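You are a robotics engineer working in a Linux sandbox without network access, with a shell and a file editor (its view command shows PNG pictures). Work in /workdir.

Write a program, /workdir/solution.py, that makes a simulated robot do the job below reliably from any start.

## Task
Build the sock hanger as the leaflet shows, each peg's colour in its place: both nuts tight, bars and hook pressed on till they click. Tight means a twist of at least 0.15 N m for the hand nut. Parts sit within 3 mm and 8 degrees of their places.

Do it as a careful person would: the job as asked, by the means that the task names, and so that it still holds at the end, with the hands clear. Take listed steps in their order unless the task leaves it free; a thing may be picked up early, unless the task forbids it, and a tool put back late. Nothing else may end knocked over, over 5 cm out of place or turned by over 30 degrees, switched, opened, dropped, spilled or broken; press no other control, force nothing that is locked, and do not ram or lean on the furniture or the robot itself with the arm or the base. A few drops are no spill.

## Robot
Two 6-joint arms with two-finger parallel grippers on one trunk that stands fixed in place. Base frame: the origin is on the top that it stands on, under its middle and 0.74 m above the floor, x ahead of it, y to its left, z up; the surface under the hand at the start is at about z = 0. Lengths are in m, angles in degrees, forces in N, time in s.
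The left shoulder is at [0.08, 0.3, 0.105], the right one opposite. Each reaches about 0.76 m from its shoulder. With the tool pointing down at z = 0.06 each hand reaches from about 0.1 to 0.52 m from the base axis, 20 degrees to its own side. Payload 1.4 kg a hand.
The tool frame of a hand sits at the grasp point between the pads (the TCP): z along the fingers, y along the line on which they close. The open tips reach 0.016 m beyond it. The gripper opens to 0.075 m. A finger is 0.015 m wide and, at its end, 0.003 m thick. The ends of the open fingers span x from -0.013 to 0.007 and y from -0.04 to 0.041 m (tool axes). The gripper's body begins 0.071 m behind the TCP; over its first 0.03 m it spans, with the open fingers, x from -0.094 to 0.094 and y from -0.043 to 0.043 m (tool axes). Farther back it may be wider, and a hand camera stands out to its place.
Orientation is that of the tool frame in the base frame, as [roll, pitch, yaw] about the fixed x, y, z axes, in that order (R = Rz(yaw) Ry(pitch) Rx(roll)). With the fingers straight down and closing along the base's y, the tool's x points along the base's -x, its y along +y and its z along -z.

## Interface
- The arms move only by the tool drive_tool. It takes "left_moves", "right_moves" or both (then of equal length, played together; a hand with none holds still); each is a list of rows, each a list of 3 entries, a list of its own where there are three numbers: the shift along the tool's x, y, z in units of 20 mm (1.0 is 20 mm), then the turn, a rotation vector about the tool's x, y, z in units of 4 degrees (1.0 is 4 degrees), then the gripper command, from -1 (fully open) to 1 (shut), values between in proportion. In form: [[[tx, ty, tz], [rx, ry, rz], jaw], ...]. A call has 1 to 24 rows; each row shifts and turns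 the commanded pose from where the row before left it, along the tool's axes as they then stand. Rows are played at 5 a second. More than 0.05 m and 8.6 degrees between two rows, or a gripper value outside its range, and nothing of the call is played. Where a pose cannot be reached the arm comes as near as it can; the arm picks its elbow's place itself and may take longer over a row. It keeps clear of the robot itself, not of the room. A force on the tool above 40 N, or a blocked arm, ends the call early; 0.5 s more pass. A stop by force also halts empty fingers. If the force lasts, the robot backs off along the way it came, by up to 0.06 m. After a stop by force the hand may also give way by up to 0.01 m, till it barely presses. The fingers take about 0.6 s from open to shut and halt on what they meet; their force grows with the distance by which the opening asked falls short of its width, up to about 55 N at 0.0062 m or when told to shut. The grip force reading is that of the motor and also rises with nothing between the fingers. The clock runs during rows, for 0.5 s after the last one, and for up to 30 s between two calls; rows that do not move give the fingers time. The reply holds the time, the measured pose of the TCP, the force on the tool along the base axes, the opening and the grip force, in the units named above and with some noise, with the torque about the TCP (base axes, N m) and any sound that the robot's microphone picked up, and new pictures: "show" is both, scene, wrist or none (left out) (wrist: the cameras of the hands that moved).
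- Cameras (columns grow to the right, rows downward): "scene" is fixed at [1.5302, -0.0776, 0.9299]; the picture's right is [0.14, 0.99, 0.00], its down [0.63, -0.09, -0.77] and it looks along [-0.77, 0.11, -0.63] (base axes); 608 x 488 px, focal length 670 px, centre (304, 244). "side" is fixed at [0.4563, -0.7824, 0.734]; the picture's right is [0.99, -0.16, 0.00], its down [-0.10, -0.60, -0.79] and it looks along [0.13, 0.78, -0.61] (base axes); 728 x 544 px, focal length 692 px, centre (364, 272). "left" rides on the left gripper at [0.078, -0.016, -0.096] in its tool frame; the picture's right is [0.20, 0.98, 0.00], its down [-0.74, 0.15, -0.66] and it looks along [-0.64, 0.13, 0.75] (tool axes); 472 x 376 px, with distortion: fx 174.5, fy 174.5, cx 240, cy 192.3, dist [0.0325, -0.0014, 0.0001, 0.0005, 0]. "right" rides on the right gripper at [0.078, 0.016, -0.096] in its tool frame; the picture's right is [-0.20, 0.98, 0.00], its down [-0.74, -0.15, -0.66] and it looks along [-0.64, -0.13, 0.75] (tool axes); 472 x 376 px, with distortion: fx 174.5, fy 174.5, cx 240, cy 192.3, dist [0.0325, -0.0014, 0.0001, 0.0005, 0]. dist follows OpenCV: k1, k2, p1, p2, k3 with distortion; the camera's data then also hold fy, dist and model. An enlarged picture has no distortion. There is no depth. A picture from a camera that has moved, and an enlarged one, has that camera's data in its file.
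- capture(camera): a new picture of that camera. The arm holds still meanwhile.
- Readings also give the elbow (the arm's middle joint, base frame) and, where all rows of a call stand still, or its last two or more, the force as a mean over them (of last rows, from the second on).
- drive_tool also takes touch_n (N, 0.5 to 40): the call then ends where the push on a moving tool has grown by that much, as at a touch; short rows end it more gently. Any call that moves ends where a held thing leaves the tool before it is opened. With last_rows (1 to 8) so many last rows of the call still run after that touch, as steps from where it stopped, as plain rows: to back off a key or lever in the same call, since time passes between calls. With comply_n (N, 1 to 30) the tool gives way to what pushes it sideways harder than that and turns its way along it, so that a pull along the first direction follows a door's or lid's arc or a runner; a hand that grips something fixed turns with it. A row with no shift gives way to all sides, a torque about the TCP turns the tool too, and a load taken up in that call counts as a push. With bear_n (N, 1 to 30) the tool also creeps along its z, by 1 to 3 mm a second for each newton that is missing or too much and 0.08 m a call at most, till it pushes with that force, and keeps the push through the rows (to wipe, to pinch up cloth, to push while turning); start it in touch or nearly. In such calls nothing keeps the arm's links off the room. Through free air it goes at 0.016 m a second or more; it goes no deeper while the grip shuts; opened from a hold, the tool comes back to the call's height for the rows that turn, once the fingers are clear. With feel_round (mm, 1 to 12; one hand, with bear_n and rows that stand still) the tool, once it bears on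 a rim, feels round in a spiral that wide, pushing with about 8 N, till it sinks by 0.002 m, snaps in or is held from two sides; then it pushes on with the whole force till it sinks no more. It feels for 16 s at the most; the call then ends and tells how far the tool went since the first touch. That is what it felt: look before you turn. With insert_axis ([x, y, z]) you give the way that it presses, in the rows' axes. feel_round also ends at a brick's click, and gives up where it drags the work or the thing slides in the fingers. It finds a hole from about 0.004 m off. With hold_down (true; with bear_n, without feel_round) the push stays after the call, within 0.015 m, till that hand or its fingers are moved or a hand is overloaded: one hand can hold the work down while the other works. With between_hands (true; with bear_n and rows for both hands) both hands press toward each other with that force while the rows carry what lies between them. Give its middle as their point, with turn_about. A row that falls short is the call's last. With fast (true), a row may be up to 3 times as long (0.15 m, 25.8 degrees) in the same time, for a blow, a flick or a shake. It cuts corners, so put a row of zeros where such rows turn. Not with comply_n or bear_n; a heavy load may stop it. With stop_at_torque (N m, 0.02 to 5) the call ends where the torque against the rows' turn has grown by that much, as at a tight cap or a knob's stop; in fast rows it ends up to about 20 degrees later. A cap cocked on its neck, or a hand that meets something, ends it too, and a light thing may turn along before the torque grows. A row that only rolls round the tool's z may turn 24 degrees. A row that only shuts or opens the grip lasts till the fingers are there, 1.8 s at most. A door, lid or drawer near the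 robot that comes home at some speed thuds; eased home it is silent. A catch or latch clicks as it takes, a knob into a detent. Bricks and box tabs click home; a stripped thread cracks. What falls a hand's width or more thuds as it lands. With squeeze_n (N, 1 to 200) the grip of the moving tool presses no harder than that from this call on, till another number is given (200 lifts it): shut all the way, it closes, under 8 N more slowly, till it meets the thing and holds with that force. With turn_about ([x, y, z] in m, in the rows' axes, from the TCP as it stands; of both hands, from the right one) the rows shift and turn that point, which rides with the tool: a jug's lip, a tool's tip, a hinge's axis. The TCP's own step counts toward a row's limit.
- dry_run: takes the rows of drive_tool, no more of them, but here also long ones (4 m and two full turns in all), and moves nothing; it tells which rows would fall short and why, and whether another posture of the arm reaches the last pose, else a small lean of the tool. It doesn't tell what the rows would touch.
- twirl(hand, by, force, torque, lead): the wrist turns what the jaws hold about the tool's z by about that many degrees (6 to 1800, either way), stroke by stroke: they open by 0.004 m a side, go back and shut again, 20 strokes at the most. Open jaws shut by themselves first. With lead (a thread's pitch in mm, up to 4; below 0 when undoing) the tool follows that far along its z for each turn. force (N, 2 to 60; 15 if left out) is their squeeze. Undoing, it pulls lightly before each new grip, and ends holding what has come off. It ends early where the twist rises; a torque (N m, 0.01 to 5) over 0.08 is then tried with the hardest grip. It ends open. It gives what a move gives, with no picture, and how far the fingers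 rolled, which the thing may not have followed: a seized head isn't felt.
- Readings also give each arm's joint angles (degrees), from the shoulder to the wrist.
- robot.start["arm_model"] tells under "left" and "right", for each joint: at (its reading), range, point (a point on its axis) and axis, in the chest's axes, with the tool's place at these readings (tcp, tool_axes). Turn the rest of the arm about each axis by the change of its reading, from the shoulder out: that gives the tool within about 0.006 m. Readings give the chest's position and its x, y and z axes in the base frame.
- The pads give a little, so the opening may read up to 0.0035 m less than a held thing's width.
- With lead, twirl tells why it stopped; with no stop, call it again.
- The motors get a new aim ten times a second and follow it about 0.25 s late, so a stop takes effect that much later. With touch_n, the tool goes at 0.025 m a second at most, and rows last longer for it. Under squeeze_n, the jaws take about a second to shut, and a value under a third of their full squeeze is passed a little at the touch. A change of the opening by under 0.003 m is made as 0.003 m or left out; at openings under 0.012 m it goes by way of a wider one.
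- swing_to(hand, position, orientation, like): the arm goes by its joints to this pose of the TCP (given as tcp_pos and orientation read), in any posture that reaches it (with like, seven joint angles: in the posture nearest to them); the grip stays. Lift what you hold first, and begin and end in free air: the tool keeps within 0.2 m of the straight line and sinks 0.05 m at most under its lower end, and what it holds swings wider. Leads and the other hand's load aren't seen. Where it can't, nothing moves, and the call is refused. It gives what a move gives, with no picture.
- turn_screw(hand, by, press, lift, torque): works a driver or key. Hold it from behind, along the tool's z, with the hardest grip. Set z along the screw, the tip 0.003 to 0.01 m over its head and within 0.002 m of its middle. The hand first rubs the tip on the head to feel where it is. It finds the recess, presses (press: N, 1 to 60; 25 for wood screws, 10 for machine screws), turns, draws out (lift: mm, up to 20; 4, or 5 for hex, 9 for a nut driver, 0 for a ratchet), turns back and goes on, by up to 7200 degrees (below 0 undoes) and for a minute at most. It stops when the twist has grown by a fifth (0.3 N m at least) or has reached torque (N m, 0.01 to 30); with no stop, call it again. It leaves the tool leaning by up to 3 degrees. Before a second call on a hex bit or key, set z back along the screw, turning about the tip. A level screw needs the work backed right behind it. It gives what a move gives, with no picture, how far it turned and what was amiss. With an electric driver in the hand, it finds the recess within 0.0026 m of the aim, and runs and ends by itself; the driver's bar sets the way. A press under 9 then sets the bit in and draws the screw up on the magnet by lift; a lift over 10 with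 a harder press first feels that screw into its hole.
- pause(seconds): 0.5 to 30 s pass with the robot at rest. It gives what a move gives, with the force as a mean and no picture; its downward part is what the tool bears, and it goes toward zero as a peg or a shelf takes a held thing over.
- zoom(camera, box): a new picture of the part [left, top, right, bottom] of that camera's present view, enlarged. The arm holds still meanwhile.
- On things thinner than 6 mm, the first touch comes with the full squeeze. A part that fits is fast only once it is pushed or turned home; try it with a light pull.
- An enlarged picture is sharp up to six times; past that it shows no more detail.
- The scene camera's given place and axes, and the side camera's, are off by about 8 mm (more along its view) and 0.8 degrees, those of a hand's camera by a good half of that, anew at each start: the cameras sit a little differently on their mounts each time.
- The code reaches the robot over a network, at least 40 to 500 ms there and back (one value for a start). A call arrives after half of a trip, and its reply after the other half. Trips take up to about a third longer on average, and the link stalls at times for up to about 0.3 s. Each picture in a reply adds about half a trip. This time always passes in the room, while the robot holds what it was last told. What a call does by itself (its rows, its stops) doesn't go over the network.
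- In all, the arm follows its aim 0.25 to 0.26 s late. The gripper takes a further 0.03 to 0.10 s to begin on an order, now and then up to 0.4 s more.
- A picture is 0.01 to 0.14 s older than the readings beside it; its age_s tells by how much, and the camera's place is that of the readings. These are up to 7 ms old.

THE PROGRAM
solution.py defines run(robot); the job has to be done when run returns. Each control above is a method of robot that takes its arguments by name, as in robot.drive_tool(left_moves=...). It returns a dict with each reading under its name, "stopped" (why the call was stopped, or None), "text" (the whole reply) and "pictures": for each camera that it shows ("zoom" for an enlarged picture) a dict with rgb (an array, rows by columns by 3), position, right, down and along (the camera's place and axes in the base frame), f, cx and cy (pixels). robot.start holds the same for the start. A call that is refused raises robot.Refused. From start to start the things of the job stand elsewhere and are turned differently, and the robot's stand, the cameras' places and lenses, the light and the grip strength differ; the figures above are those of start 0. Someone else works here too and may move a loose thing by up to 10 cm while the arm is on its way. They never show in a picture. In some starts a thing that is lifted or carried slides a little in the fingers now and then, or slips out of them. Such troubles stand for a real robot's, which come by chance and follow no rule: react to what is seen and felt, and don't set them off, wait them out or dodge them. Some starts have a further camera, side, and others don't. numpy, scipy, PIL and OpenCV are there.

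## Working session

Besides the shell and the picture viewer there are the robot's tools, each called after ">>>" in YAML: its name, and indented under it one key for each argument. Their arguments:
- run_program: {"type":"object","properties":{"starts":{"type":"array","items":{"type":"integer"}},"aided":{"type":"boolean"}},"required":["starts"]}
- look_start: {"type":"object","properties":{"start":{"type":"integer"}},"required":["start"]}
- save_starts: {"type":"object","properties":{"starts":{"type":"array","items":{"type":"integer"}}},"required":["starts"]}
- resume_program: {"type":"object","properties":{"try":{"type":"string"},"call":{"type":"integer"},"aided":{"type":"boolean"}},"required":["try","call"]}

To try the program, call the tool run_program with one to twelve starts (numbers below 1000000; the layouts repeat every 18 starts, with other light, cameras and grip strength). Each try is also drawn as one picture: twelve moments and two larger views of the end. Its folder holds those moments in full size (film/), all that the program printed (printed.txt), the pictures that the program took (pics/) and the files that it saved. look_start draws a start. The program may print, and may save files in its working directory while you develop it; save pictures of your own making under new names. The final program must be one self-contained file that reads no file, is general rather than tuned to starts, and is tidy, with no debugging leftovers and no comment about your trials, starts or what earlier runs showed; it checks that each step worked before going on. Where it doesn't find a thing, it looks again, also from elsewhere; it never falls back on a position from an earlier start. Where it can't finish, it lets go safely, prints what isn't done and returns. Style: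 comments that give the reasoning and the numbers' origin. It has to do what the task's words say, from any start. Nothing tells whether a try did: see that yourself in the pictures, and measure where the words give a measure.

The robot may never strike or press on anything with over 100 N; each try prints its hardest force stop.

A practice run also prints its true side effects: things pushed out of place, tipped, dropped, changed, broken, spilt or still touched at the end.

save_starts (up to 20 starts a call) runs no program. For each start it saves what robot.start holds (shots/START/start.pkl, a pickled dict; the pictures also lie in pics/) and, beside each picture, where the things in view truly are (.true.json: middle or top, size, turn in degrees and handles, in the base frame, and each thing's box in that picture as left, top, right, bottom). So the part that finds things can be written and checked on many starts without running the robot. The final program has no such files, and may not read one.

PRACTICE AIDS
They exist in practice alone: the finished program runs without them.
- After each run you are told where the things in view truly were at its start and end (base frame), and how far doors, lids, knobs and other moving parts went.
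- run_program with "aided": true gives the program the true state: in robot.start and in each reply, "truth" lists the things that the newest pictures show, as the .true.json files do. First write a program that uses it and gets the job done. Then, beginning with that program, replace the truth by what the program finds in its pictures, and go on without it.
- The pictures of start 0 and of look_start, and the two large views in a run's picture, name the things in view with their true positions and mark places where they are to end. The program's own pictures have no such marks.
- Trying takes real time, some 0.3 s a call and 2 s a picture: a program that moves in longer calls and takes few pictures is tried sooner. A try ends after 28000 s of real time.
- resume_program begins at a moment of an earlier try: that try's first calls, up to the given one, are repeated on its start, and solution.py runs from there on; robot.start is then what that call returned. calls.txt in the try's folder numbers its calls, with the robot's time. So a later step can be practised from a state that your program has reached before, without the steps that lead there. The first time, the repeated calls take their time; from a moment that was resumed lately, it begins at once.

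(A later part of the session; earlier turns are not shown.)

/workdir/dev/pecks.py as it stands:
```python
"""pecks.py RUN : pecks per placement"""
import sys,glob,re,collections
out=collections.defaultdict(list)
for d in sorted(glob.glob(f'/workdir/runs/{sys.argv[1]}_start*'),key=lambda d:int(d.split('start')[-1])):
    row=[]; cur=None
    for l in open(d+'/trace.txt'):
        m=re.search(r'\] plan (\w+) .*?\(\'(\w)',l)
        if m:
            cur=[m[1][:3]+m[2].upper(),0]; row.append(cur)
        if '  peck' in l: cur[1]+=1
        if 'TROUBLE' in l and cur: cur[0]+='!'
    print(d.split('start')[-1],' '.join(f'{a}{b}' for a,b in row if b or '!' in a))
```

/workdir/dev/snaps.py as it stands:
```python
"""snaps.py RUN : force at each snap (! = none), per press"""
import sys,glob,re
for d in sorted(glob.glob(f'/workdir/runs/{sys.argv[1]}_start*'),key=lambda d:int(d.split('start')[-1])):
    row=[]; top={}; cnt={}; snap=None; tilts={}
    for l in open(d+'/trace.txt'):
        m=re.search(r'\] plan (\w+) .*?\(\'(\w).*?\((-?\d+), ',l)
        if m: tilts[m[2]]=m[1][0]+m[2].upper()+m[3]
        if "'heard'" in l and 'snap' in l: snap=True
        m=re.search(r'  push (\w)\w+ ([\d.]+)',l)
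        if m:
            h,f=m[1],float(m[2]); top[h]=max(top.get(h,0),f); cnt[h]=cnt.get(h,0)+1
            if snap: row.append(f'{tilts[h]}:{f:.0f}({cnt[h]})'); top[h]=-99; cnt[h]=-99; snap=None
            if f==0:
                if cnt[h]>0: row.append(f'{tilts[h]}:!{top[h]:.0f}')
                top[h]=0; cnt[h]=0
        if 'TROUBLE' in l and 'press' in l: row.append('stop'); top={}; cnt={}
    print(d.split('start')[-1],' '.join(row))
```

>>> run_program:
  starts: [0,1,3,4,5,6,8,9,10,12,13,14]

```text
start 0: the program ran to its end; ended at 32 s after 30 calls; force stops 0; side effects: none; picture: runs/039_start0/film.png
truly, at the start (base frame, m): hanging peg middle [0.387, 0.187, 0.055], turned 135.0 degrees; hanging peg middle [0.29, 0.089, 0.055], turned 135.0 degrees; hanging peg middle [0.324, 0.185, 0.055], turned 135.0 degrees; hanging peg middle [0.42, 0.219, 0.055], turned 135.0 degrees; hanging peg middle [0.322, 0.122, 0.055], turned 135.0 degrees; hanging peg middle [0.356, 0.218, 0.055], turned 135.0 degrees; hanging peg middle [0.259, 0.12, 0.055], turned 135.0 degrees; hanging peg middle [0.355, 0.154, 0.055], turned 135.0 degrees; hanging peg middle [0.389, 0.25, 0.055], turned 135.0 degrees; hanging peg middle [0.291, 0.153, 0.055], turned 135.0 degrees; hanger post middle [0.318, 0.269, 0.038], turned -135.0 degrees; cross bar middle [0.761, -0.252, 0.027], turned 135.0 degrees; cross bar middle [0.732, -0.223, 0.027], turned 135.0 degrees; cross bar middle [0.703, -0.194, 0.027], turned 135.0 degrees; cross bar middle [0.674, -0.165, 0.027], turned 135.0 degrees; hand nut middle [0.608, 0.042, 0.019], turned 135.0 degrees
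truly, at the end (base frame, m): hanging peg middle [0.387, 0.187, 0.055], turned 135.0 degrees; hanging peg middle [0.29, 0.089, 0.055], turned 135.0 degrees; hanging peg middle [0.324, 0.185, 0.055], turned 135.0 degrees; hanging peg middle [0.42, 0.219, 0.055], turned 135.0 degrees; hanging peg middle [0.322, 0.122, 0.055], turned 135.0 degrees; hanging peg middle [0.356, 0.218, 0.055], turned 135.0 degrees; hanging peg middle [0.259, 0.12, 0.055], turned 135.0 degrees; hanging peg middle [0.355, 0.154, 0.055], turned 135.0 degrees; hanging peg middle [0.389, 0.25, 0.055], turned 135.0 degrees; hanging peg middle [0.291, 0.153, 0.055], turned 135.0 degrees; hanger post middle [0.318, 0.269, 0.038], turned -135.0 degrees; cross bar middle [0.761, -0.252, 0.027], turned 135.0 degrees; cross bar middle [0.732, -0.223, 0.027], turned 135.0 degrees; cross bar middle [0.703, -0.194, 0.027], turned 135.0 degrees; cross bar middle [0.674, -0.165, 0.027], turned 135.0 degrees; hand nut middle [0.608, 0.042, 0.019], turned 135.0 degrees
[30 32s] Traceback (most recent call last):
  File "solution.py", line 2437, in run
    try: fn(rb)
         ~~^^^^
  File "solution.py", line 2527, in main
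    stages(c)
    ~~~~~~^^^
  File "solution.py", line 2516, in stages
    if n not in skip: t=time.process_time(); f(); checkpoint(c,n); say('cpu',round(time.process_time()-t))
                                                  ~~~~~~~~~~^^^^^
  File "solution.py", line 2485, in checkpoint
    f=io.BytesIO(); P(f,4).dump((Spy.me.n,c)); open(f'cp_{name}.pkl','wb').write(zlib.compress(f.getvalue())); say('checkpoint',name)
                    ~~~~~~~~~~~^^^^^^^^^^^^^^
AttributeError: Can't get local object 'main.<locals>.br'

start 1: the program ran to its end; ended at 305 s after 223 calls; force stops 0; side effects: none; picture: runs/039_start1/film.png
truly, at the start (base frame, m): hanging peg middle [0.387, 0.187, 0.055], turned 135.0 degrees; hanging peg middle [0.29, 0.089, 0.055], turned 135.0 degrees; hanging peg middle [0.324, 0.185, 0.055], turned 135.0 degrees; hanging peg middle [0.42, 0.219, 0.055], turned 135.0 degrees; hanging peg middle [0.322, 0.122, 0.055], turned 135.0 degrees; hanging peg middle [0.356, 0.218, 0.055], turned 135.0 degrees; hanging peg middle [0.259, 0.12, 0.055], turned 135.0 degrees; hanging peg middle [0.355, 0.154, 0.055], turned 135.0 degrees; hanging peg middle [0.389, 0.25, 0.055], turned 135.0 degrees; hanging peg middle [0.291, 0.153, 0.055], turned 135.0 degrees; hanger post middle [0.318, 0.269, 0.038], turned -135.0 degrees; cross bar middle [0.761, -0.252, 0.027], turned 135.0 degrees; cross bar middle [0.732, -0.223, 0.027], turned 135.0 degrees; cross bar middle [0.703, -0.194, 0.027], turned 135.0 degrees; cross bar middle [0.674, -0.165, 0.027], turned 135.0 degrees; hand nut middle [0.608, 0.042, 0.019], turned 135.0 degrees
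truly, at the end (base frame, m): hanging peg middle [0.387, 0.187, 0.055], turned 135.0 degrees; hanging peg middle [0.29, 0.09, 0.055], turned 135.0 degrees; hanging peg middle [0.324, 0.185, 0.055], turned 135.0 degrees; hanging peg middle [0.42, 0.22, 0.055], turned 135.0 degrees; hanging peg middle [0.322, 0.122, 0.055], turned 135.0 degrees; hanging peg middle [0.356, 0.218, 0.055], turned 136.0 degrees; hanging peg middle [0.259, 0.121, 0.055], turned 135.0 degrees; hanging peg middle [0.355, 0.155, 0.055], turned 135.0 degrees; hanging peg middle [0.389, 0.251, 0.055], turned 135.0 degrees; hanging peg middle [0.291, 0.154, 0.055], turned 135.0 degrees; hanger post middle [0.318, 0.269, 0.038], turned -135.0 degrees; cross bar middle [0.612, -0.101, 0.096], turned 138.0 degrees; cross bar middle [0.573, -0.063, 0.096], turned 135.0 degrees; cross bar middle [0.46, 0.05, 0.096], turned 135.0 degrees; cross bar middle [0.421, 0.089, 0.096], turned 134.0 degrees; hand nut middle [0.608, 0.042, 0.019], turned 135.0 degrees
the leaflet slipped from the fingers
the bar is not where it was
the bar is not where it was
the bar is not where it was
[223 305s] Traceback (most recent call last):
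  File "solution.py", line 2437, in run
    try: fn(rb)
         ~~^^^^
  File "solution.py", line 2527, in main
    stages(c)
    ~~~~~~^^^
  File "solution.py", line 2516, in stages
    if n not in skip: t=time.process_time(); f(); checkpoint(c,n); say('cpu',round(time.process_time()-t))
                                             ~^^
  File "solution.py", line 2315, in press_bars
    self.press_home(team)
    ~~~~~~~~~~~~~~~^^^^^^
  File "solution.py", line 2309, in press_home
    raise Trouble('no click was heard')
<run_path>.Trouble: no click was heard

start 3: the program ran to its end; ended at 999 s after 661 calls; force stops 0; side effects: pa peg2 is still touched; picture: runs/039_start3/film.png
truly, at the start (base frame, m): hanging peg middle [0.387, 0.187, 0.055], turned 135.0 degrees; hanging peg middle [0.29, 0.089, 0.055], turned 135.0 degrees; hanging peg middle [0.324, 0.185, 0.055], turned 135.0 degrees; hanging peg middle [0.42, 0.219, 0.055], turned 135.0 degrees; hanging peg middle [0.322, 0.122, 0.055], turned 135.0 degrees; hanging peg middle [0.356, 0.218, 0.055], turned 135.0 degrees; hanging peg middle [0.259, 0.12, 0.055], turned 135.0 degrees; hanging peg middle [0.355, 0.154, 0.055], turned 135.0 degrees; hanging peg middle [0.389, 0.25, 0.055], turned 135.0 degrees; hanging peg middle [0.291, 0.153, 0.055], turned 135.0 degrees; hanger post middle [0.318, 0.269, 0.038], turned -135.0 degrees; cross bar middle [0.761, -0.252, 0.027], turned 135.0 degrees; cross bar middle [0.732, -0.223, 0.027], turned 135.0 degrees; cross bar middle [0.703, -0.194, 0.027], turned 135.0 degrees; cross bar middle [0.674, -0.165, 0.027], turned 135.0 degrees; hand nut middle [0.608, 0.042, 0.019], turned 135.0 degrees
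truly, at the end (base frame, m): hanging peg middle [0.387, 0.185, 0.055], turned 134.0 degrees; hanging peg middle [0.663, -0.051, 0.123], turned 138.0 degrees; hanging peg middle [0.323, 0.184, 0.055], turned 134.0 degrees; hanging peg middle [0.42, 0.217, 0.055], turned 134.0 degrees; hanging peg middle [0.32, 0.121, 0.055], turned 134.0 degrees; hanging peg middle [0.356, 0.216, 0.055], turned 135.0 degrees; hanging peg middle [0.257, 0.12, 0.055], turned 134.0 degrees; hanging peg middle [0.354, 0.153, 0.055], turned 134.0 degrees; hanging peg middle [0.388, 0.249, 0.055], turned 134.0 degrees; hanging peg middle [0.29, 0.152, 0.055], turned 134.0 degrees; hanger post middle [0.511, -0.011, 0.118], turned 134.0 degrees; cross bar middle [0.606, -0.107, 0.095], turned 134.0 degrees; cross bar middle [0.567, -0.068, 0.095], turned 134.0 degrees; cross bar middle [0.456, 0.047, 0.095], turned 134.0 degrees; cross bar middle [0.417, 0.086, 0.095], turned 135.0 degrees; hand nut middle [0.485, 0.017, 0.106], turned 140.0 degrees
the blue is not seen in the hand
out of the right arm's reach
[661 998s] ^
  File "solution.py", line 2516, in stages
    if n not in skip: t=time.process_time(); f(); checkpoint(c,n); say('cpu',round(time.process_time()-t))
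                                             ~^^
  File "solution.py", line 2384, in <lambda>
    ('blue', lambda: self.put_pegs(0)), ('yellow', lambda: self.put_pegs(1)),
                     ~~~~~~~~~~~~~^^^
  File "solution.py", line 2371, in put_pegs
    self.bring(self.named(self.colours[group], self.tray), stations(base, goals, PEG_LENGTH, (4, 11, 18, 25)))
    ~~~~~~~~~~^^^^^^^^^^^^^^^^^^^^^^^^^^^^^^^^^^^^^^^^^^^^^^^^^^^^^^^^^^^^^^^^^^^^^^^^^^^^^^^^^^^^^^^^^^^^^^^^
  File "solution.py", line 2088, in bring
    part = self.recover(arm, hold, start, ends)
  File "solution.py", line 2065, in recover
    raise Trouble(f'the {part.name} can neither be placed nor put back')
<run_path>.Trouble: the blue can neither be placed nor put back

start 4: the program ran to its end; ended at 36 s after 30 calls; force stops 0; side effects: none; picture: runs/039_start4/film.png
truly, at the start (base frame, m): hanging peg middle [0.387, 0.187, 0.055], turned 135.0 degrees; hanging peg middle [0.29, 0.089, 0.055], turned 135.0 degrees; hanging peg middle [0.324, 0.185, 0.055], turned 135.0 degrees; hanging peg middle [0.42, 0.219, 0.055], turned 135.0 degrees; hanging peg middle [0.322, 0.122, 0.055], turned 135.0 degrees; hanging peg middle [0.356, 0.218, 0.055], turned 135.0 degrees; hanging peg middle [0.259, 0.12, 0.055], turned 135.0 degrees; hanging peg middle [0.355, 0.154, 0.055], turned 135.0 degrees; hanging peg middle [0.389, 0.25, 0.055], turned 135.0 degrees; hanging peg middle [0.291, 0.153, 0.055], turned 135.0 degrees; hanger post middle [0.318, 0.269, 0.038], turned -135.0 degrees; cross bar middle [0.761, -0.252, 0.027], turned 135.0 degrees; cross bar middle [0.732, -0.223, 0.027], turned 135.0 degrees; cross bar middle [0.703, -0.194, 0.027], turned 135.0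 degrees; cross bar middle [0.674, -0.165, 0.027], turned 135.0 degrees; hand nut middle [0.608, 0.042, 0.019], turned 135.0 degrees
truly, at the end (base frame, m): hanging peg middle [0.387, 0.187, 0.055], turned 135.0 degrees; hanging peg middle [0.29, 0.089, 0.055], turned 135.0 degrees; hanging peg middle [0.324, 0.185, 0.055], turned 135.0 degrees; hanging peg middle [0.42, 0.219, 0.055], turned 135.0 degrees; hanging peg middle [0.322, 0.122, 0.055], turned 135.0 degrees; hanging peg middle [0.356, 0.218, 0.055], turned 135.0 degrees; hanging peg middle [0.259, 0.12, 0.055], turned 135.0 degrees; hanging peg middle [0.355, 0.154, 0.055], turned 135.0 degrees; hanging peg middle [0.389, 0.25, 0.055], turned 135.0 degrees; hanging peg middle [0.291, 0.153, 0.055], turned 135.0 degrees; hanger post middle [0.318, 0.269, 0.038], turned -135.0 degrees; cross bar middle [0.761, -0.252, 0.027], turned 135.0 degrees; cross bar middle [0.732, -0.223, 0.027], turned 135.0 degrees; cross bar middle [0.703, -0.194, 0.027], turned 135.0 degrees; cross bar middle [0.674, -0.165, 0.027], turned 135.0 degrees; hand nut middle [0.608, 0.042, 0.019], turned 135.0 degrees
[30 35s] Traceback (most recent call last):
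  File "solution.py", line 2437, in run
    try: fn(rb)
         ~~^^^^
  File "solution.py", line 2527, in main
    stages(c)
    ~~~~~~^^^
  File "solution.py", line 2516, in stages
    if n not in skip: t=time.process_time(); f(); checkpoint(c,n); say('cpu',round(time.process_time()-t))
                                                  ~~~~~~~~~~^^^^^
  File "solution.py", line 2485, in checkpoint
    f=io.BytesIO(); P(f,4).dump((Spy.me.n,c)); open(f'cp_{name}.pkl','wb').write(zlib.compress(f.getvalue())); say('checkpoint',name)
                    ~~~~~~~~~~~^^^^^^^^^^^^^^
AttributeError: Can't get local object 'main.<locals>.br'

start 5: the program ran to its end; ended at 32 s after 30 calls; force stops 0; side effects: none; picture: runs/039_start5/film.png
truly, at the start (base frame, m): hanging peg middle [0.387, 0.187, 0.055], turned 135.0 degrees; hanging peg middle [0.29, 0.089, 0.055], turned 135.0 degrees; hanging peg middle [0.324, 0.185, 0.055], turned 135.0 degrees; hanging peg middle [0.42, 0.219, 0.055], turned 135.0 degrees; hanging peg middle [0.322, 0.122, 0.055], turned 135.0 degrees; hanging peg middle [0.356, 0.218, 0.055], turned 135.0 degrees; hanging peg middle [0.259, 0.12, 0.055], turned 135.0 degrees; hanging peg middle [0.355, 0.154, 0.055], turned 135.0 degrees; hanging peg middle [0.389, 0.25, 0.055], turned 135.0 degrees; hanging peg middle [0.291, 0.153, 0.055], turned 135.0 degrees; hanger post middle [0.318, 0.269, 0.038], turned -135.0 degrees; cross bar middle [0.761, -0.252, 0.027], turned 135.0 degrees; cross bar middle [0.732, -0.223, 0.027], turned 135.0 degrees; cross bar middle [0.703, -0.194, 0.027], turned 135.0 degrees; cross bar middle [0.674, -0.165, 0.027], turned 135.0 degrees; hand nut middle [0.608, 0.042, 0.019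], turned 135.0 degrees
truly, at the end (base frame, m): hanging peg middle [0.387, 0.187, 0.055], turned 135.0 degrees; hanging peg middle [0.29, 0.089, 0.055], turned 135.0 degrees; hanging peg middle [0.324, 0.185, 0.055], turned 135.0 degrees; hanging peg middle [0.42, 0.219, 0.055], turned 135.0 degrees; hanging peg middle [0.322, 0.122, 0.055], turned 135.0 degrees; hanging peg middle [0.356, 0.218, 0.055], turned 135.0 degrees; hanging peg middle [0.259, 0.12, 0.055], turned 135.0 degrees; hanging peg middle [0.355, 0.154, 0.055], turned 135.0 degrees; hanging peg middle [0.389, 0.25, 0.055], turned 135.0 degrees; hanging peg middle [0.291, 0.153, 0.055], turned 135.0 degrees; hanger post middle [0.318, 0.269, 0.038], turned -135.0 degrees; cross bar middle [0.761, -0.252, 0.027], turned 135.0 degrees; cross bar middle [0.732, -0.223, 0.027], turned 135.0 degrees; cross bar middle [0.703, -0.194, 0.027], turned 135.0 degrees; cross bar middle [0.674, -0.165, 0.027], turned 135.0 degrees; hand nut middle [0.608, 0.042, 0.019], turned 135.0 degrees
[30 32s] Traceback (most recent call last):
  File "solution.py", line 2437, in run
    try: fn(rb)
         ~~^^^^
  File "solution.py", line 2527, in main
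    stages(c)
    ~~~~~~^^^
  File "solution.py", line 2516, in stages
    if n not in skip: t=time.process_time(); f(); checkpoint(c,n); say('cpu',round(time.process_time()-t))
                                                  ~~~~~~~~~~^^^^^
  File "solution.py", line 2485, in checkpoint
    f=io.BytesIO(); P(f,4).dump((Spy.me.n,c)); open(f'cp_{name}.pkl','wb').write(zlib.compress(f.getvalue())); say('checkpoint',name)
                    ~~~~~~~~~~~^^^^^^^^^^^^^^
AttributeError: Can't get local object 'main.<locals>.br'

start 6: the program ran to its end; ended at 36 s after 30 calls; force stops 0; side effects: none; picture: runs/039_start6/film.png
truly, at the start (base frame, m): hanging peg middle [0.387, 0.187, 0.055], turned 135.0 degrees; hanging peg middle [0.29, 0.089, 0.055], turned 135.0 degrees; hanging peg middle [0.324, 0.185, 0.055], turned 135.0 degrees; hanging peg middle [0.42, 0.219, 0.055], turned 135.0 degrees; hanging peg middle [0.322, 0.122, 0.055], turned 135.0 degrees; hanging peg middle [0.356, 0.218, 0.055], turned 135.0 degrees; hanging peg middle [0.259, 0.12, 0.055], turned 135.0 degrees; hanging peg middle [0.355, 0.154, 0.055], turned 135.0 degrees; hanging peg middle [0.389, 0.25, 0.055], turned 135.0 degrees; hanging peg middle [0.291, 0.153, 0.055], turned 135.0 degrees; hanger post middle [0.318, 0.269, 0.038], turned -135.0 degrees; cross bar middle [0.761, -0.252, 0.027], turned 135.0 degrees; cross bar middle [0.732, -0.223, 0.027], turned 135.0 degrees; cross bar middle [0.703, -0.194, 0.027], turned 135.0 degrees; cross bar middle [0.674, -0.165, 0.027], turned 135.0 degrees; hand nut middle [0.608, 0.042, 0.019], turned 135.0 degrees
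truly, at the end (base frame, m): hanging peg middle [0.387, 0.187, 0.055], turned 135.0 degrees; hanging peg middle [0.29, 0.089, 0.055], turned 135.0 degrees; hanging peg middle [0.324, 0.185, 0.055], turned 135.0 degrees; hanging peg middle [0.42, 0.219, 0.055], turned 135.0 degrees; hanging peg middle [0.322, 0.122, 0.055], turned 135.0 degrees; hanging peg middle [0.356, 0.218, 0.055], turned 135.0 degrees; hanging peg middle [0.259, 0.12, 0.055], turned 135.0 degrees; hanging peg middle [0.355, 0.154, 0.055], turned 135.0 degrees; hanging peg middle [0.389, 0.25, 0.055], turned 135.0 degrees; hanging peg middle [0.291, 0.153, 0.055], turned 135.0 degrees; hanger post middle [0.318, 0.269, 0.038], turned -135.0 degrees; cross bar middle [0.761, -0.252, 0.027], turned 135.0 degrees; cross bar middle [0.732, -0.223, 0.027], turned 135.0 degrees; cross bar middle [0.703, -0.194, 0.027], turned 135.0 degrees; cross bar middle [0.674, -0.165, 0.027], turned 135.0 degrees; hand nut middle [0.608, 0.042, 0.019], turned 135.0 degrees
[30 35s] Traceback (most recent call last):
  File "solution.py", line 2437, in run
    try: fn(rb)
         ~~^^^^
  File "solution.py", line 2527, in main
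    stages(c)
    ~~~~~~^^^
  File "solution.py", line 2516, in stages
    if n not in skip: t=time.process_time(); f(); checkpoint(c,n); say('cpu',round(time.process_time()-t))
                                                  ~~~~~~~~~~^^^^^
  File "solution.py", line 2485, in checkpoint
    f=io.BytesIO(); P(f,4).dump((Spy.me.n,c)); open(f'cp_{name}.pkl','wb').write(zlib.compress(f.getvalue())); say('checkpoint',name)
                    ~~~~~~~~~~~^^^^^^^^^^^^^^
AttributeError: Can't get local object 'main.<locals>.br'

start 8: the program ran to its end; ended at 1252 s after 810 calls; force stops 0; side effects: pa peg7 is still touched; pa peg7 does not stay where it was left; picture: runs/039_start8/film.png
truly, at the start (base frame, m): hanging peg middle [0.387, 0.187, 0.055], turned 135.0 degrees; hanging peg middle [0.29, 0.089, 0.055], turned 135.0 degrees; hanging peg middle [0.324, 0.185, 0.055], turned 135.0 degrees; hanging peg middle [0.42, 0.219, 0.055], turned 135.0 degrees; hanging peg middle [0.322, 0.122, 0.055], turned 135.0 degrees; hanging peg middle [0.356, 0.218, 0.055], turned 135.0 degrees; hanging peg middle [0.259, 0.12, 0.055], turned 135.0 degrees; hanging peg middle [0.355, 0.154, 0.055], turned 135.0 degrees; hanging peg middle [0.389, 0.25, 0.055], turned 135.0 degrees; hanging peg middle [0.291, 0.153, 0.055], turned 135.0 degrees; hanger post middle [0.318, 0.269, 0.038], turned -135.0 degrees; cross bar middle [0.761, -0.252, 0.027], turned 135.0 degrees; cross bar middle [0.732, -0.223, 0.027], turned 135.0 degrees; cross bar middle [0.703, -0.194, 0.027], turned 135.0 degrees; cross bar middle [0.674, -0.165, 0.027], turned 135.0 degrees; hand nut middle [0.608, 0.042, 0.019], turned 135.0 degrees
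truly, at the end (base frame, m): hanging peg middle [0.359, 0.03, 0.091], turned 134.0 degrees; hanging peg middle [0.664, -0.05, 0.072], turned 135.0 degrees; hanging peg middle [0.548, -0.164, 0.091], turned 136.0 degrees; hanging peg middle [0.476, 0.143, 0.072], turned 134.0 degrees; hanging peg middle [0.321, 0.12, 0.055], turned 134.0 degrees; hanging peg middle [0.356, 0.216, 0.055], turned 134.0 degrees; hanging peg middle [0.616, -0.014, 0.133], turned 137.0 degrees; hanging peg middle [0.354, 0.152, 0.055], turned 134.0 degrees; hanging peg middle [0.389, 0.248, 0.055], turned 135.0 degrees; hanging peg middle [0.29, 0.152, 0.055], turned 134.0 degrees; hanger post middle [0.515, -0.008, 0.118], turned 134.0 degrees; cross bar middle [0.607, -0.106, 0.096], turned 135.0 degrees; cross bar middle [0.569, -0.066, 0.096], turned 134.0 degrees; cross bar middle [0.457, 0.048, 0.096], turned 134.0 degrees; cross bar middle [0.419, 0.088, 0.096], turned 134.0 degrees; hand nut middle [0.487, 0.019, 0.107], turned 114.0 degrees
out of the right arm's reach
out of the right arm's reach
[810 1252s] ages
    if n not in skip: t=time.process_time(); f(); checkpoint(c,n); say('cpu',round(time.process_time()-t))
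                                             ~^^
  File "solution.py", line 2384, in <lambda>
    ('blue', lambda: self.put_pegs(0)), ('yellow', lambda: self.put_pegs(1)),
                                                           ~~~~~~~~~~~~~^^^
  File "solution.py", line 2371, in put_pegs
    self.bring(self.named(self.colours[group], self.tray), stations(base, goals, PEG_LENGTH, (4, 11, 18, 25)))
    ~~~~~~~~~~^^^^^^^^^^^^^^^^^^^^^^^^^^^^^^^^^^^^^^^^^^^^^^^^^^^^^^^^^^^^^^^^^^^^^^^^^^^^^^^^^^^^^^^^^^^^^^^^
  File "solution.py", line 2088, in bring
    part = self.recover(arm, hold, start, ends)
  File "solution.py", line 2065, in recover
    raise Trouble(f'the {part.name} can neither be placed nor put back')
<run_path>.Trouble: the yellow can neither be placed nor put back

start 9: the program ran to its end; ended at 1907 s after 1064 calls; force stops 0; side effects: none; picture: runs/039_start9/film.png
truly, at the start (base frame, m): hanging peg middle [0.388, 0.187, 0.055], turned 135.0 degrees; hanging peg middle [0.29, 0.089, 0.055], turned 135.0 degrees; hanging peg middle [0.324, 0.186, 0.055], turned 135.0 degrees; hanging peg middle [0.42, 0.219, 0.055], turned 135.0 degrees; hanging peg middle [0.323, 0.122, 0.055], turned 135.0 degrees; hanging peg middle [0.357, 0.218, 0.055], turned 135.0 degrees; hanging peg middle [0.259, 0.121, 0.055], turned 135.0 degrees; hanging peg middle [0.355, 0.154, 0.055], turned 135.0 degrees; hanging peg middle [0.389, 0.251, 0.055], turned 135.0 degrees; hanging peg middle [0.292, 0.153, 0.055], turned 135.0 degrees; hanger post middle [0.319, 0.269, 0.038], turned -135.0 degrees; cross bar middle [0.761, -0.252, 0.027], turned 135.0 degrees; cross bar middle [0.732, -0.223, 0.027], turned 135.0 degrees; cross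 bar middle [0.703, -0.194, 0.027], turned 135.0 degrees; cross bar middle [0.674, -0.165, 0.027], turned 135.0 degrees; hand nut middle [0.608, 0.043, 0.019], turned 135.0 degrees
truly, at the end (base frame, m): hanging peg middle [0.362, 0.033, 0.081], turned 134.0 degrees; hanging peg middle [0.549, -0.161, 0.081], turned 133.0 degrees; hanging peg middle [0.668, -0.048, 0.081], turned 134.0 degrees; hanging peg middle [0.48, 0.147, 0.081], turned 134.0 degrees; hanging peg middle [0.509, -0.12, 0.081], turned 132.0 degrees; hanging peg middle [0.519, 0.107, 0.081], turned 134.0 degrees; hanging peg middle [0.632, -0.01, 0.081], turned 132.0 degrees; hanging peg middle [0.4, -0.007, 0.081], turned 134.0 degrees; hanging peg middle [0.397, 0.115, 0.067], turned 134.0 degrees; hanging peg middle [0.633, -0.129, 0.067], turned 134.0 degrees; hanger post middle [0.515, -0.007, 0.117], turned 134.0 degrees; cross bar middle [0.608, -0.104, 0.095], turned 134.0 degrees; cross bar middle [0.57, -0.065, 0.095], turned 132.0 degrees; cross bar middle [0.459, 0.05, 0.095], turned 134.0 degrees; cross bar middle [0.421, 0.09, 0.095], turned 134.0 degrees; hand nut middle [0.488, 0.02, 0.106], turned 157.0 degrees
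the nut is not where it was
out of the right arm's reach
[1064 1906s] cpu 0

start 10: the program ran to its end; ended at 1334 s after 1019 calls; force stops 0; side effects: none; picture: runs/039_start10/film.png
truly, at the start (base frame, m): hanging peg middle [0.387, 0.187, 0.055], turned 135.0 degrees; hanging peg middle [0.29, 0.089, 0.055], turned 135.0 degrees; hanging peg middle [0.324, 0.185, 0.055], turned 135.0 degrees; hanging peg middle [0.42, 0.219, 0.055], turned 135.0 degrees; hanging peg middle [0.323, 0.121, 0.055], turned 135.0 degrees; hanging peg middle [0.356, 0.218, 0.055], turned 135.0 degrees; hanging peg middle [0.259, 0.12, 0.055], turned 135.0 degrees; hanging peg middle [0.355, 0.154, 0.055], turned 135.0 degrees; hanging peg middle [0.389, 0.25, 0.055], turned 135.0 degrees; hanging peg middle [0.292, 0.152, 0.055], turned 135.0 degrees; hanger post middle [0.318, 0.269, 0.038], turned -135.0 degrees; cross bar middle [0.761, -0.252, 0.027], turned 135.0 degrees; cross bar middle [0.732, -0.223, 0.027], turned 135.0 degrees; cross bar middle [0.703, -0.194, 0.027], turned 135.0 degrees; cross bar middle [0.674, -0.165, 0.027], turned 135.0 degrees; hand nut middle [0.608, 0.042, 0.019], turned 135.0 degrees
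truly, at the end (base frame, m): hanging peg middle [0.477, 0.146, 0.081], turned 135.0 degrees; hanging peg middle [0.549, -0.162, 0.081], turned 134.0 degrees; hanging peg middle [0.361, 0.03, 0.081], turned 135.0 degrees; hanging peg middle [0.666, -0.048, 0.081], turned 135.0 degrees; hanging peg middle [0.51, -0.124, 0.081], turned 134.0 degrees; hanging peg middle [0.516, 0.106, 0.081], turned 133.0 degrees; hanging peg middle [0.627, -0.008, 0.081], turned 134.0 degrees; hanging peg middle [0.398, -0.008, 0.081], turned 134.0 degrees; hanging peg middle [0.394, 0.113, 0.067], turned 134.0 degrees; hanging peg middle [0.632, -0.13, 0.067], turned 135.0 degrees; hanger post middle [0.513, -0.008, 0.117], turned 134.0 degrees; cross bar middle [0.607, -0.105, 0.095], turned 134.0 degrees; cross bar middle [0.569, -0.066, 0.095], turned 134.0 degrees; cross bar middle [0.457, 0.049, 0.095], turned 134.0 degrees; cross bar middle [0.418, 0.088, 0.095], turned 135.0 degrees; hand nut middle [0.486, 0.019, 0.106], turned 149.0 degrees
[1019 1334s] cpu 0

start 12: the program ran to its end; ended at 33 s after 30 calls; force stops 0; side effects: none; picture: runs/039_start12/film.png
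truly, at the start (base frame, m): hanging peg middle [0.387, 0.187, 0.055], turned 135.0 degrees; hanging peg middle [0.29, 0.089, 0.055], turned 135.0 degrees; hanging peg middle [0.324, 0.185, 0.055], turned 135.0 degrees; hanging peg middle [0.42, 0.219, 0.055], turned 135.0 degrees; hanging peg middle [0.322, 0.122, 0.055], turned 135.0 degrees; hanging peg middle [0.356, 0.218, 0.055], turned 135.0 degrees; hanging peg middle [0.259, 0.12, 0.055], turned 135.0 degrees; hanging peg middle [0.355, 0.154, 0.055], turned 135.0 degrees; hanging peg middle [0.389, 0.25, 0.055], turned 135.0 degrees; hanging peg middle [0.291, 0.153, 0.055], turned 135.0 degrees; hanger post middle [0.318, 0.269, 0.038], turned -135.0 degrees; cross bar middle [0.761, -0.252, 0.027], turned 135.0 degrees; cross bar middle [0.732, -0.223, 0.027], turned 135.0 degrees; cross bar middle [0.703, -0.194, 0.027], turned 135.0 degrees; cross bar middle [0.674, -0.165, 0.027], turned 135.0 degrees; hand nut middle [0.608, 0.042, 0.019], turned 135.0 degrees
truly, at the end (base frame, m): hanging peg middle [0.387, 0.187, 0.055], turned 135.0 degrees; hanging peg middle [0.29, 0.089, 0.055], turned 135.0 degrees; hanging peg middle [0.324, 0.185, 0.055], turned 135.0 degrees; hanging peg middle [0.42, 0.219, 0.055], turned 135.0 degrees; hanging peg middle [0.322, 0.122, 0.055], turned 135.0 degrees; hanging peg middle [0.356, 0.218, 0.055], turned 135.0 degrees; hanging peg middle [0.259, 0.12, 0.055], turned 135.0 degrees; hanging peg middle [0.355, 0.154, 0.055], turned 135.0 degrees; hanging peg middle [0.389, 0.25, 0.055], turned 135.0 degrees; hanging peg middle [0.291, 0.153, 0.055], turned 135.0 degrees; hanger post middle [0.318, 0.269, 0.038], turned -135.0 degrees; cross bar middle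 [0.761, -0.252, 0.027], turned 135.0 degrees; cross bar middle [0.732, -0.223, 0.027], turned 135.0 degrees; cross bar middle [0.703, -0.194, 0.027], turned 135.0 degrees; cross bar middle [0.674, -0.165, 0.027], turned 135.0 degrees; hand nut middle [0.608, 0.042, 0.019], turned 135.0 degrees
[30 32s] Traceback (most recent call last):
  File "solution.py", line 2437, in run
    try: fn(rb)
         ~~^^^^
  File "solution.py", line 2527, in main
    stages(c)
    ~~~~~~^^^
  File "solution.py", line 2516, in stages
    if n not in skip: t=time.process_time(); f(); checkpoint(c,n); say('cpu',round(time.process_time()-t))
                                                  ~~~~~~~~~~^^^^^
  File "solution.py", line 2485, in checkpoint
    f=io.BytesIO(); P(f,4).dump((Spy.me.n,c)); open(f'cp_{name}.pkl','wb').write(zlib.compress(f.getvalue())); say('checkpoint',name)
                    ~~~~~~~~~~~^^^^^^^^^^^^^^
AttributeError: Can't get local object 'main.<locals>.br'

start 13: the program ran to its end; ended at 1514 s after 1005 calls; force stops 0; side effects: none; picture: runs/039_start13/film.png
truly, at the start (base frame, m): hanging peg middle [0.387, 0.187, 0.055], turned 135.0 degrees; hanging peg middle [0.29, 0.089, 0.055], turned 135.0 degrees; hanging peg middle [0.324, 0.185, 0.055], turned 135.0 degrees; hanging peg middle [0.42, 0.219, 0.055], turned 135.0 degrees; hanging peg middle [0.322, 0.122, 0.055], turned 135.0 degrees; hanging peg middle [0.356, 0.218, 0.055], turned 135.0 degrees; hanging peg middle [0.259, 0.12, 0.055], turned 135.0 degrees; hanging peg middle [0.355, 0.154, 0.055], turned 135.0 degrees; hanging peg middle [0.389, 0.25, 0.055], turned 135.0 degrees; hanging peg middle [0.291, 0.153, 0.055], turned 135.0 degrees; hanger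 post middle [0.318, 0.269, 0.038], turned -135.0 degrees; cross bar middle [0.761, -0.252, 0.027], turned 135.0 degrees; cross bar middle [0.732, -0.223, 0.027], turned 135.0 degrees; cross bar middle [0.703, -0.194, 0.027], turned 135.0 degrees; cross bar middle [0.674, -0.165, 0.027], turned 135.0 degrees; hand nut middle [0.608, 0.042, 0.019], turned 135.0 degrees
truly, at the end (base frame, m): hanging peg middle [0.36, 0.03, 0.081], turned 135.0 degrees; hanging peg middle [0.666, -0.05, 0.081], turned 134.0 degrees; hanging peg middle [0.547, -0.163, 0.081], turned 134.0 degrees; hanging peg middle [0.477, 0.145, 0.081], turned 135.0 degrees; hanging peg middle [0.509, -0.124, 0.081], turned 134.0 degrees; hanging peg middle [0.516, 0.104, 0.081], turned 134.0 degrees; hanging peg middle [0.627, -0.01, 0.081], turned 134.0 degrees; hanging peg middle [0.397, -0.008, 0.081], turned 133.0 degrees; hanging peg middle [0.394, 0.113, 0.067], turned 133.0 degrees; hanging peg middle [0.631, -0.131, 0.067], turned 134.0 degrees; hanger post middle [0.512, -0.01, 0.117], turned 134.0 degrees; cross bar middle [0.606, -0.106, 0.095], turned 134.0 degrees; cross bar middle [0.568, -0.067, 0.095], turned 134.0 degrees; cross bar middle [0.457, 0.048, 0.095], turned 133.0 degrees; cross bar middle [0.418, 0.088, 0.095], turned 135.0 degrees; hand nut middle [0.486, 0.018, 0.106], turned 156.0 degrees
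[1005 1514s] cpu 0

start 14: the program ran to its end; ended at 1334 s after 946 calls; force stops 0; side effects: none; picture: runs/039_start14/film.png
truly, at the start (base frame, m): hanging peg middle [0.388, 0.186, 0.055], turned 135.0 degrees; hanging peg middle [0.29, 0.089, 0.055], turned 135.0 degrees; hanging peg middle [0.324, 0.185, 0.055], turned 135.0 degrees; hanging peg middle [0.42, 0.219, 0.055], turned 135.0 degrees; hanging peg middle [0.323, 0.121, 0.055], turned 135.0 degrees; hanging peg middle [0.357, 0.217, 0.055], turned 135.0 degrees; hanging peg middle [0.259, 0.12, 0.055], turned 135.0 degrees; hanging peg middle [0.355, 0.154, 0.055], turned 135.0 degrees; hanging peg middle [0.389, 0.25, 0.055], turned 135.0 degrees; hanging peg middle [0.292, 0.152, 0.055], turned 135.0 degrees; hanger post middle [0.318, 0.269, 0.038], turned -135.0 degrees; cross bar middle [0.761, -0.252, 0.027], turned 135.0 degrees; cross bar middle [0.732, -0.223, 0.027], turned 135.0 degrees; cross bar middle [0.703, -0.194, 0.027], turned 135.0 degrees; cross bar middle [0.674, -0.165, 0.027], turned 135.0 degrees; hand nut middle [0.608, 0.042, 0.019], turned 135.0 degrees
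truly, at the end (base frame, m): hanging peg middle [0.475, 0.146, 0.081], turned 136.0 degrees; hanging peg middle [0.547, -0.162, 0.081], turned 134.0 degrees; hanging peg middle [0.359, 0.029, 0.081], turned 135.0 degrees; hanging peg middle [0.665, -0.048, 0.081], turned 134.0 degrees; hanging peg middle [0.508, -0.123, 0.081], turned 134.0 degrees; hanging peg middle [0.515, 0.105, 0.081], turned 134.0 degrees; hanging peg middle [0.627, -0.008, 0.081], turned 135.0 degrees; hanging peg middle [0.396, -0.009, 0.081], turned 134.0 degrees; hanging peg middle [0.392, 0.112, 0.067], turned 134.0 degrees; hanging peg middle [0.63, -0.13, 0.067], turned 135.0 degrees; hanger post middle [0.512, -0.009, 0.117], turned 134.0 degrees; cross bar middle [0.606, -0.105, 0.095], turned 134.0 degrees; cross bar middle [0.567, -0.066, 0.095], turned 134.0 degrees; cross bar middle [0.455, 0.049, 0.095], turned 134.0 degrees; cross bar middle [0.417, 0.088, 0.095], turned 135.0 degrees; hand nut middle [0.485, 0.019, 0.106], turned 128.0 degrees
[946 1334s] cpu 0
```

```bash
cd /workdir
python3 dev/pecks.py 039 | grep bar| cut -c1-220; python3 dev/snaps.py 039 | grep b| cut -c1-150; for s in 1 3 8 9 10 13 14; do echo -n "$s BAD fits: "; grep -c BAD runs/039_start$s/trace.txt; done;  grep -n -B12 -m1 "TROUBLE the bar is" runs/039_start1/trace.txt | cut -c1-170; grep -B6 -A3 -m1 "TROUBLE the leaflet" runs/039_start1/trace.txt | cut -c1-170
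```

```text
1 leaL!0 barR2 barR1 barR1 barR!!!3
3 barR1 barR1 barR9 barR2 posL2 nutR1 nutL1 bluR!0
8 barR2 barR3 barR3 barR3 posL1 nutR1 nutL4 bluR1 bluR3 bluR2 bluL1 yelR!0
9 nutL!0 barR3 barR2 barR25 barR1 posL1 nutR2 nutL1 bluL1 bluR1 bluR1 bluL1 yelR!1 yelR1 yelR1 yelR1 yelR1 redR1 redL1 hooL1
10 barR1 barR1 barR2 barR1 posL3 nutR1 nutL3 bluL2 bluR1 bluR1 bluL4 yelR1 yelR1 yelR1 yelL1 redR1 redL1 hooL2
13 barR1 barR1 barR17 barR1 posL1 nutR2 nutL1 bluR1 bluR1 bluR1 bluL1 yelR1 yelR1 yelR1 yelR1 redR1 redL1 hooL1
14 barR2 barR1 barR1 barR1 posL1 nutR1 nutL2 bluL1 bluR1 bluR1 bluL1 yelR1 yelR1 yelR1 yelR1 redR2 redR1 hooL1
3 bR56:18(10) nL44:21(13) bR56:18(10) bR56:20(12)
8 bR56:18(10) nL38:10(4) bR56:17(9) bR56:25(17)
9 bR56:17(9) nL47:13(5) bR56:13(5) bR56:25(17) hL53:22(14)
10 bR56:13(5) nL38:23(15) bR56:26(18) bR56:18(10) hL50:15(7)
13 bR56:18(10) nL41:21(13) bR56:13(5) bR56:15(7) hL50:17(9)
14 bR56:13(5) nL38:15(7) bR56:15(7) bR56:13(5) hL50:14(6)
1 BAD fits: 61
3 BAD fits: 38
8 BAD fits: 52
9 BAD fits: 40
10 BAD fits: 46
13 BAD fits: 96
14 BAD fits: 54
262-[191 266s] fit 186 0.93/978 right:2.5,0.3 cam:0.3,0.0 bar:1.5,2.0(0.97/229) spine:0.2,0.1(0.93/231) cpu0.1
263-[191 266s] bar [-0.07 -0.27  1.44  0.27 -1.66  1.05] spine [ 0.17 -0.46 -0.04  0.35 -0.01 -0.09]
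264-[191 266s] checkpoint loose
265-[191 266s] cpu 7
266-[191 266s] press right bar (48, -90) -4.8 25.866989885625472
267-[191 266s] press left bar (9, 90) -13.5 34.0
268-[193 270s] fit 187 0.27/337 BAD[0.27] right:4.8,1.1 spine:1.3,0.2(0.27/82) cpu0.1
269-[193 270s] fit 188 0.27/337 BAD[0.27] x5 right:4.8,1.1 spine:1.3,0.2(0.27/82) cpu0.4
270-[195 270s] fit 189 0.91/2103 tray:0.1,0.0(0.87/967) cpu0.3
271-[195 270s] tray [-0.03  0.11 -0.    0.    0.    0.  ]
272-[195 270s] fit 190 0.27/337 BAD[0.27] x5 right:4.8,1.1 spine:1.3,0.2(0.26/82) cpu0.4
273-[196 270s] fit 191 0.53/677 BAD[0.15, 0.92] x5 right:7.1,0.3 spine:0.4,0.3(0.52/144) cpu0.9
274:[202 281s] TROUBLE the bar is not where it was
[35 64s] fit 128 0.96/1224 left:3.3,0.5 cam:2.4,0.1 cam:2.5,0.1 leaflet:1.3,0.0(0.95/504) cpu0.2
[35 64s] leaflet [-110.89 -198.43    0.      0.     -0.01   12.23]
[41 73s] fit 129 0.93/408 leaflet:3.4,1.0(0.93/408) cpu0.1
[41 73s] leaflet [-109.26 -195.68   33.42    0.84   -0.64   12.72]
[41 73s] route cpu 3.0
[42 79s] STOPPED drive_tool stopped in row 5 (left hand): the held thing left the tool; the commanded pose is now the measured one
[42 79s] TROUBLE the leaflet slipped from the fingers
[46 81s] fit 130 0.95/213 leaflet:56.2,1.8(0.95/213) cpu0.1
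[46 81s] fit 131 0.95/213 leaflet:55.6,2.5(0.95/213) cpu0.0
[46 81s] fit 132 0.95/213 leaflet:26.9,9.9(0.95/213) cpu0.0
```

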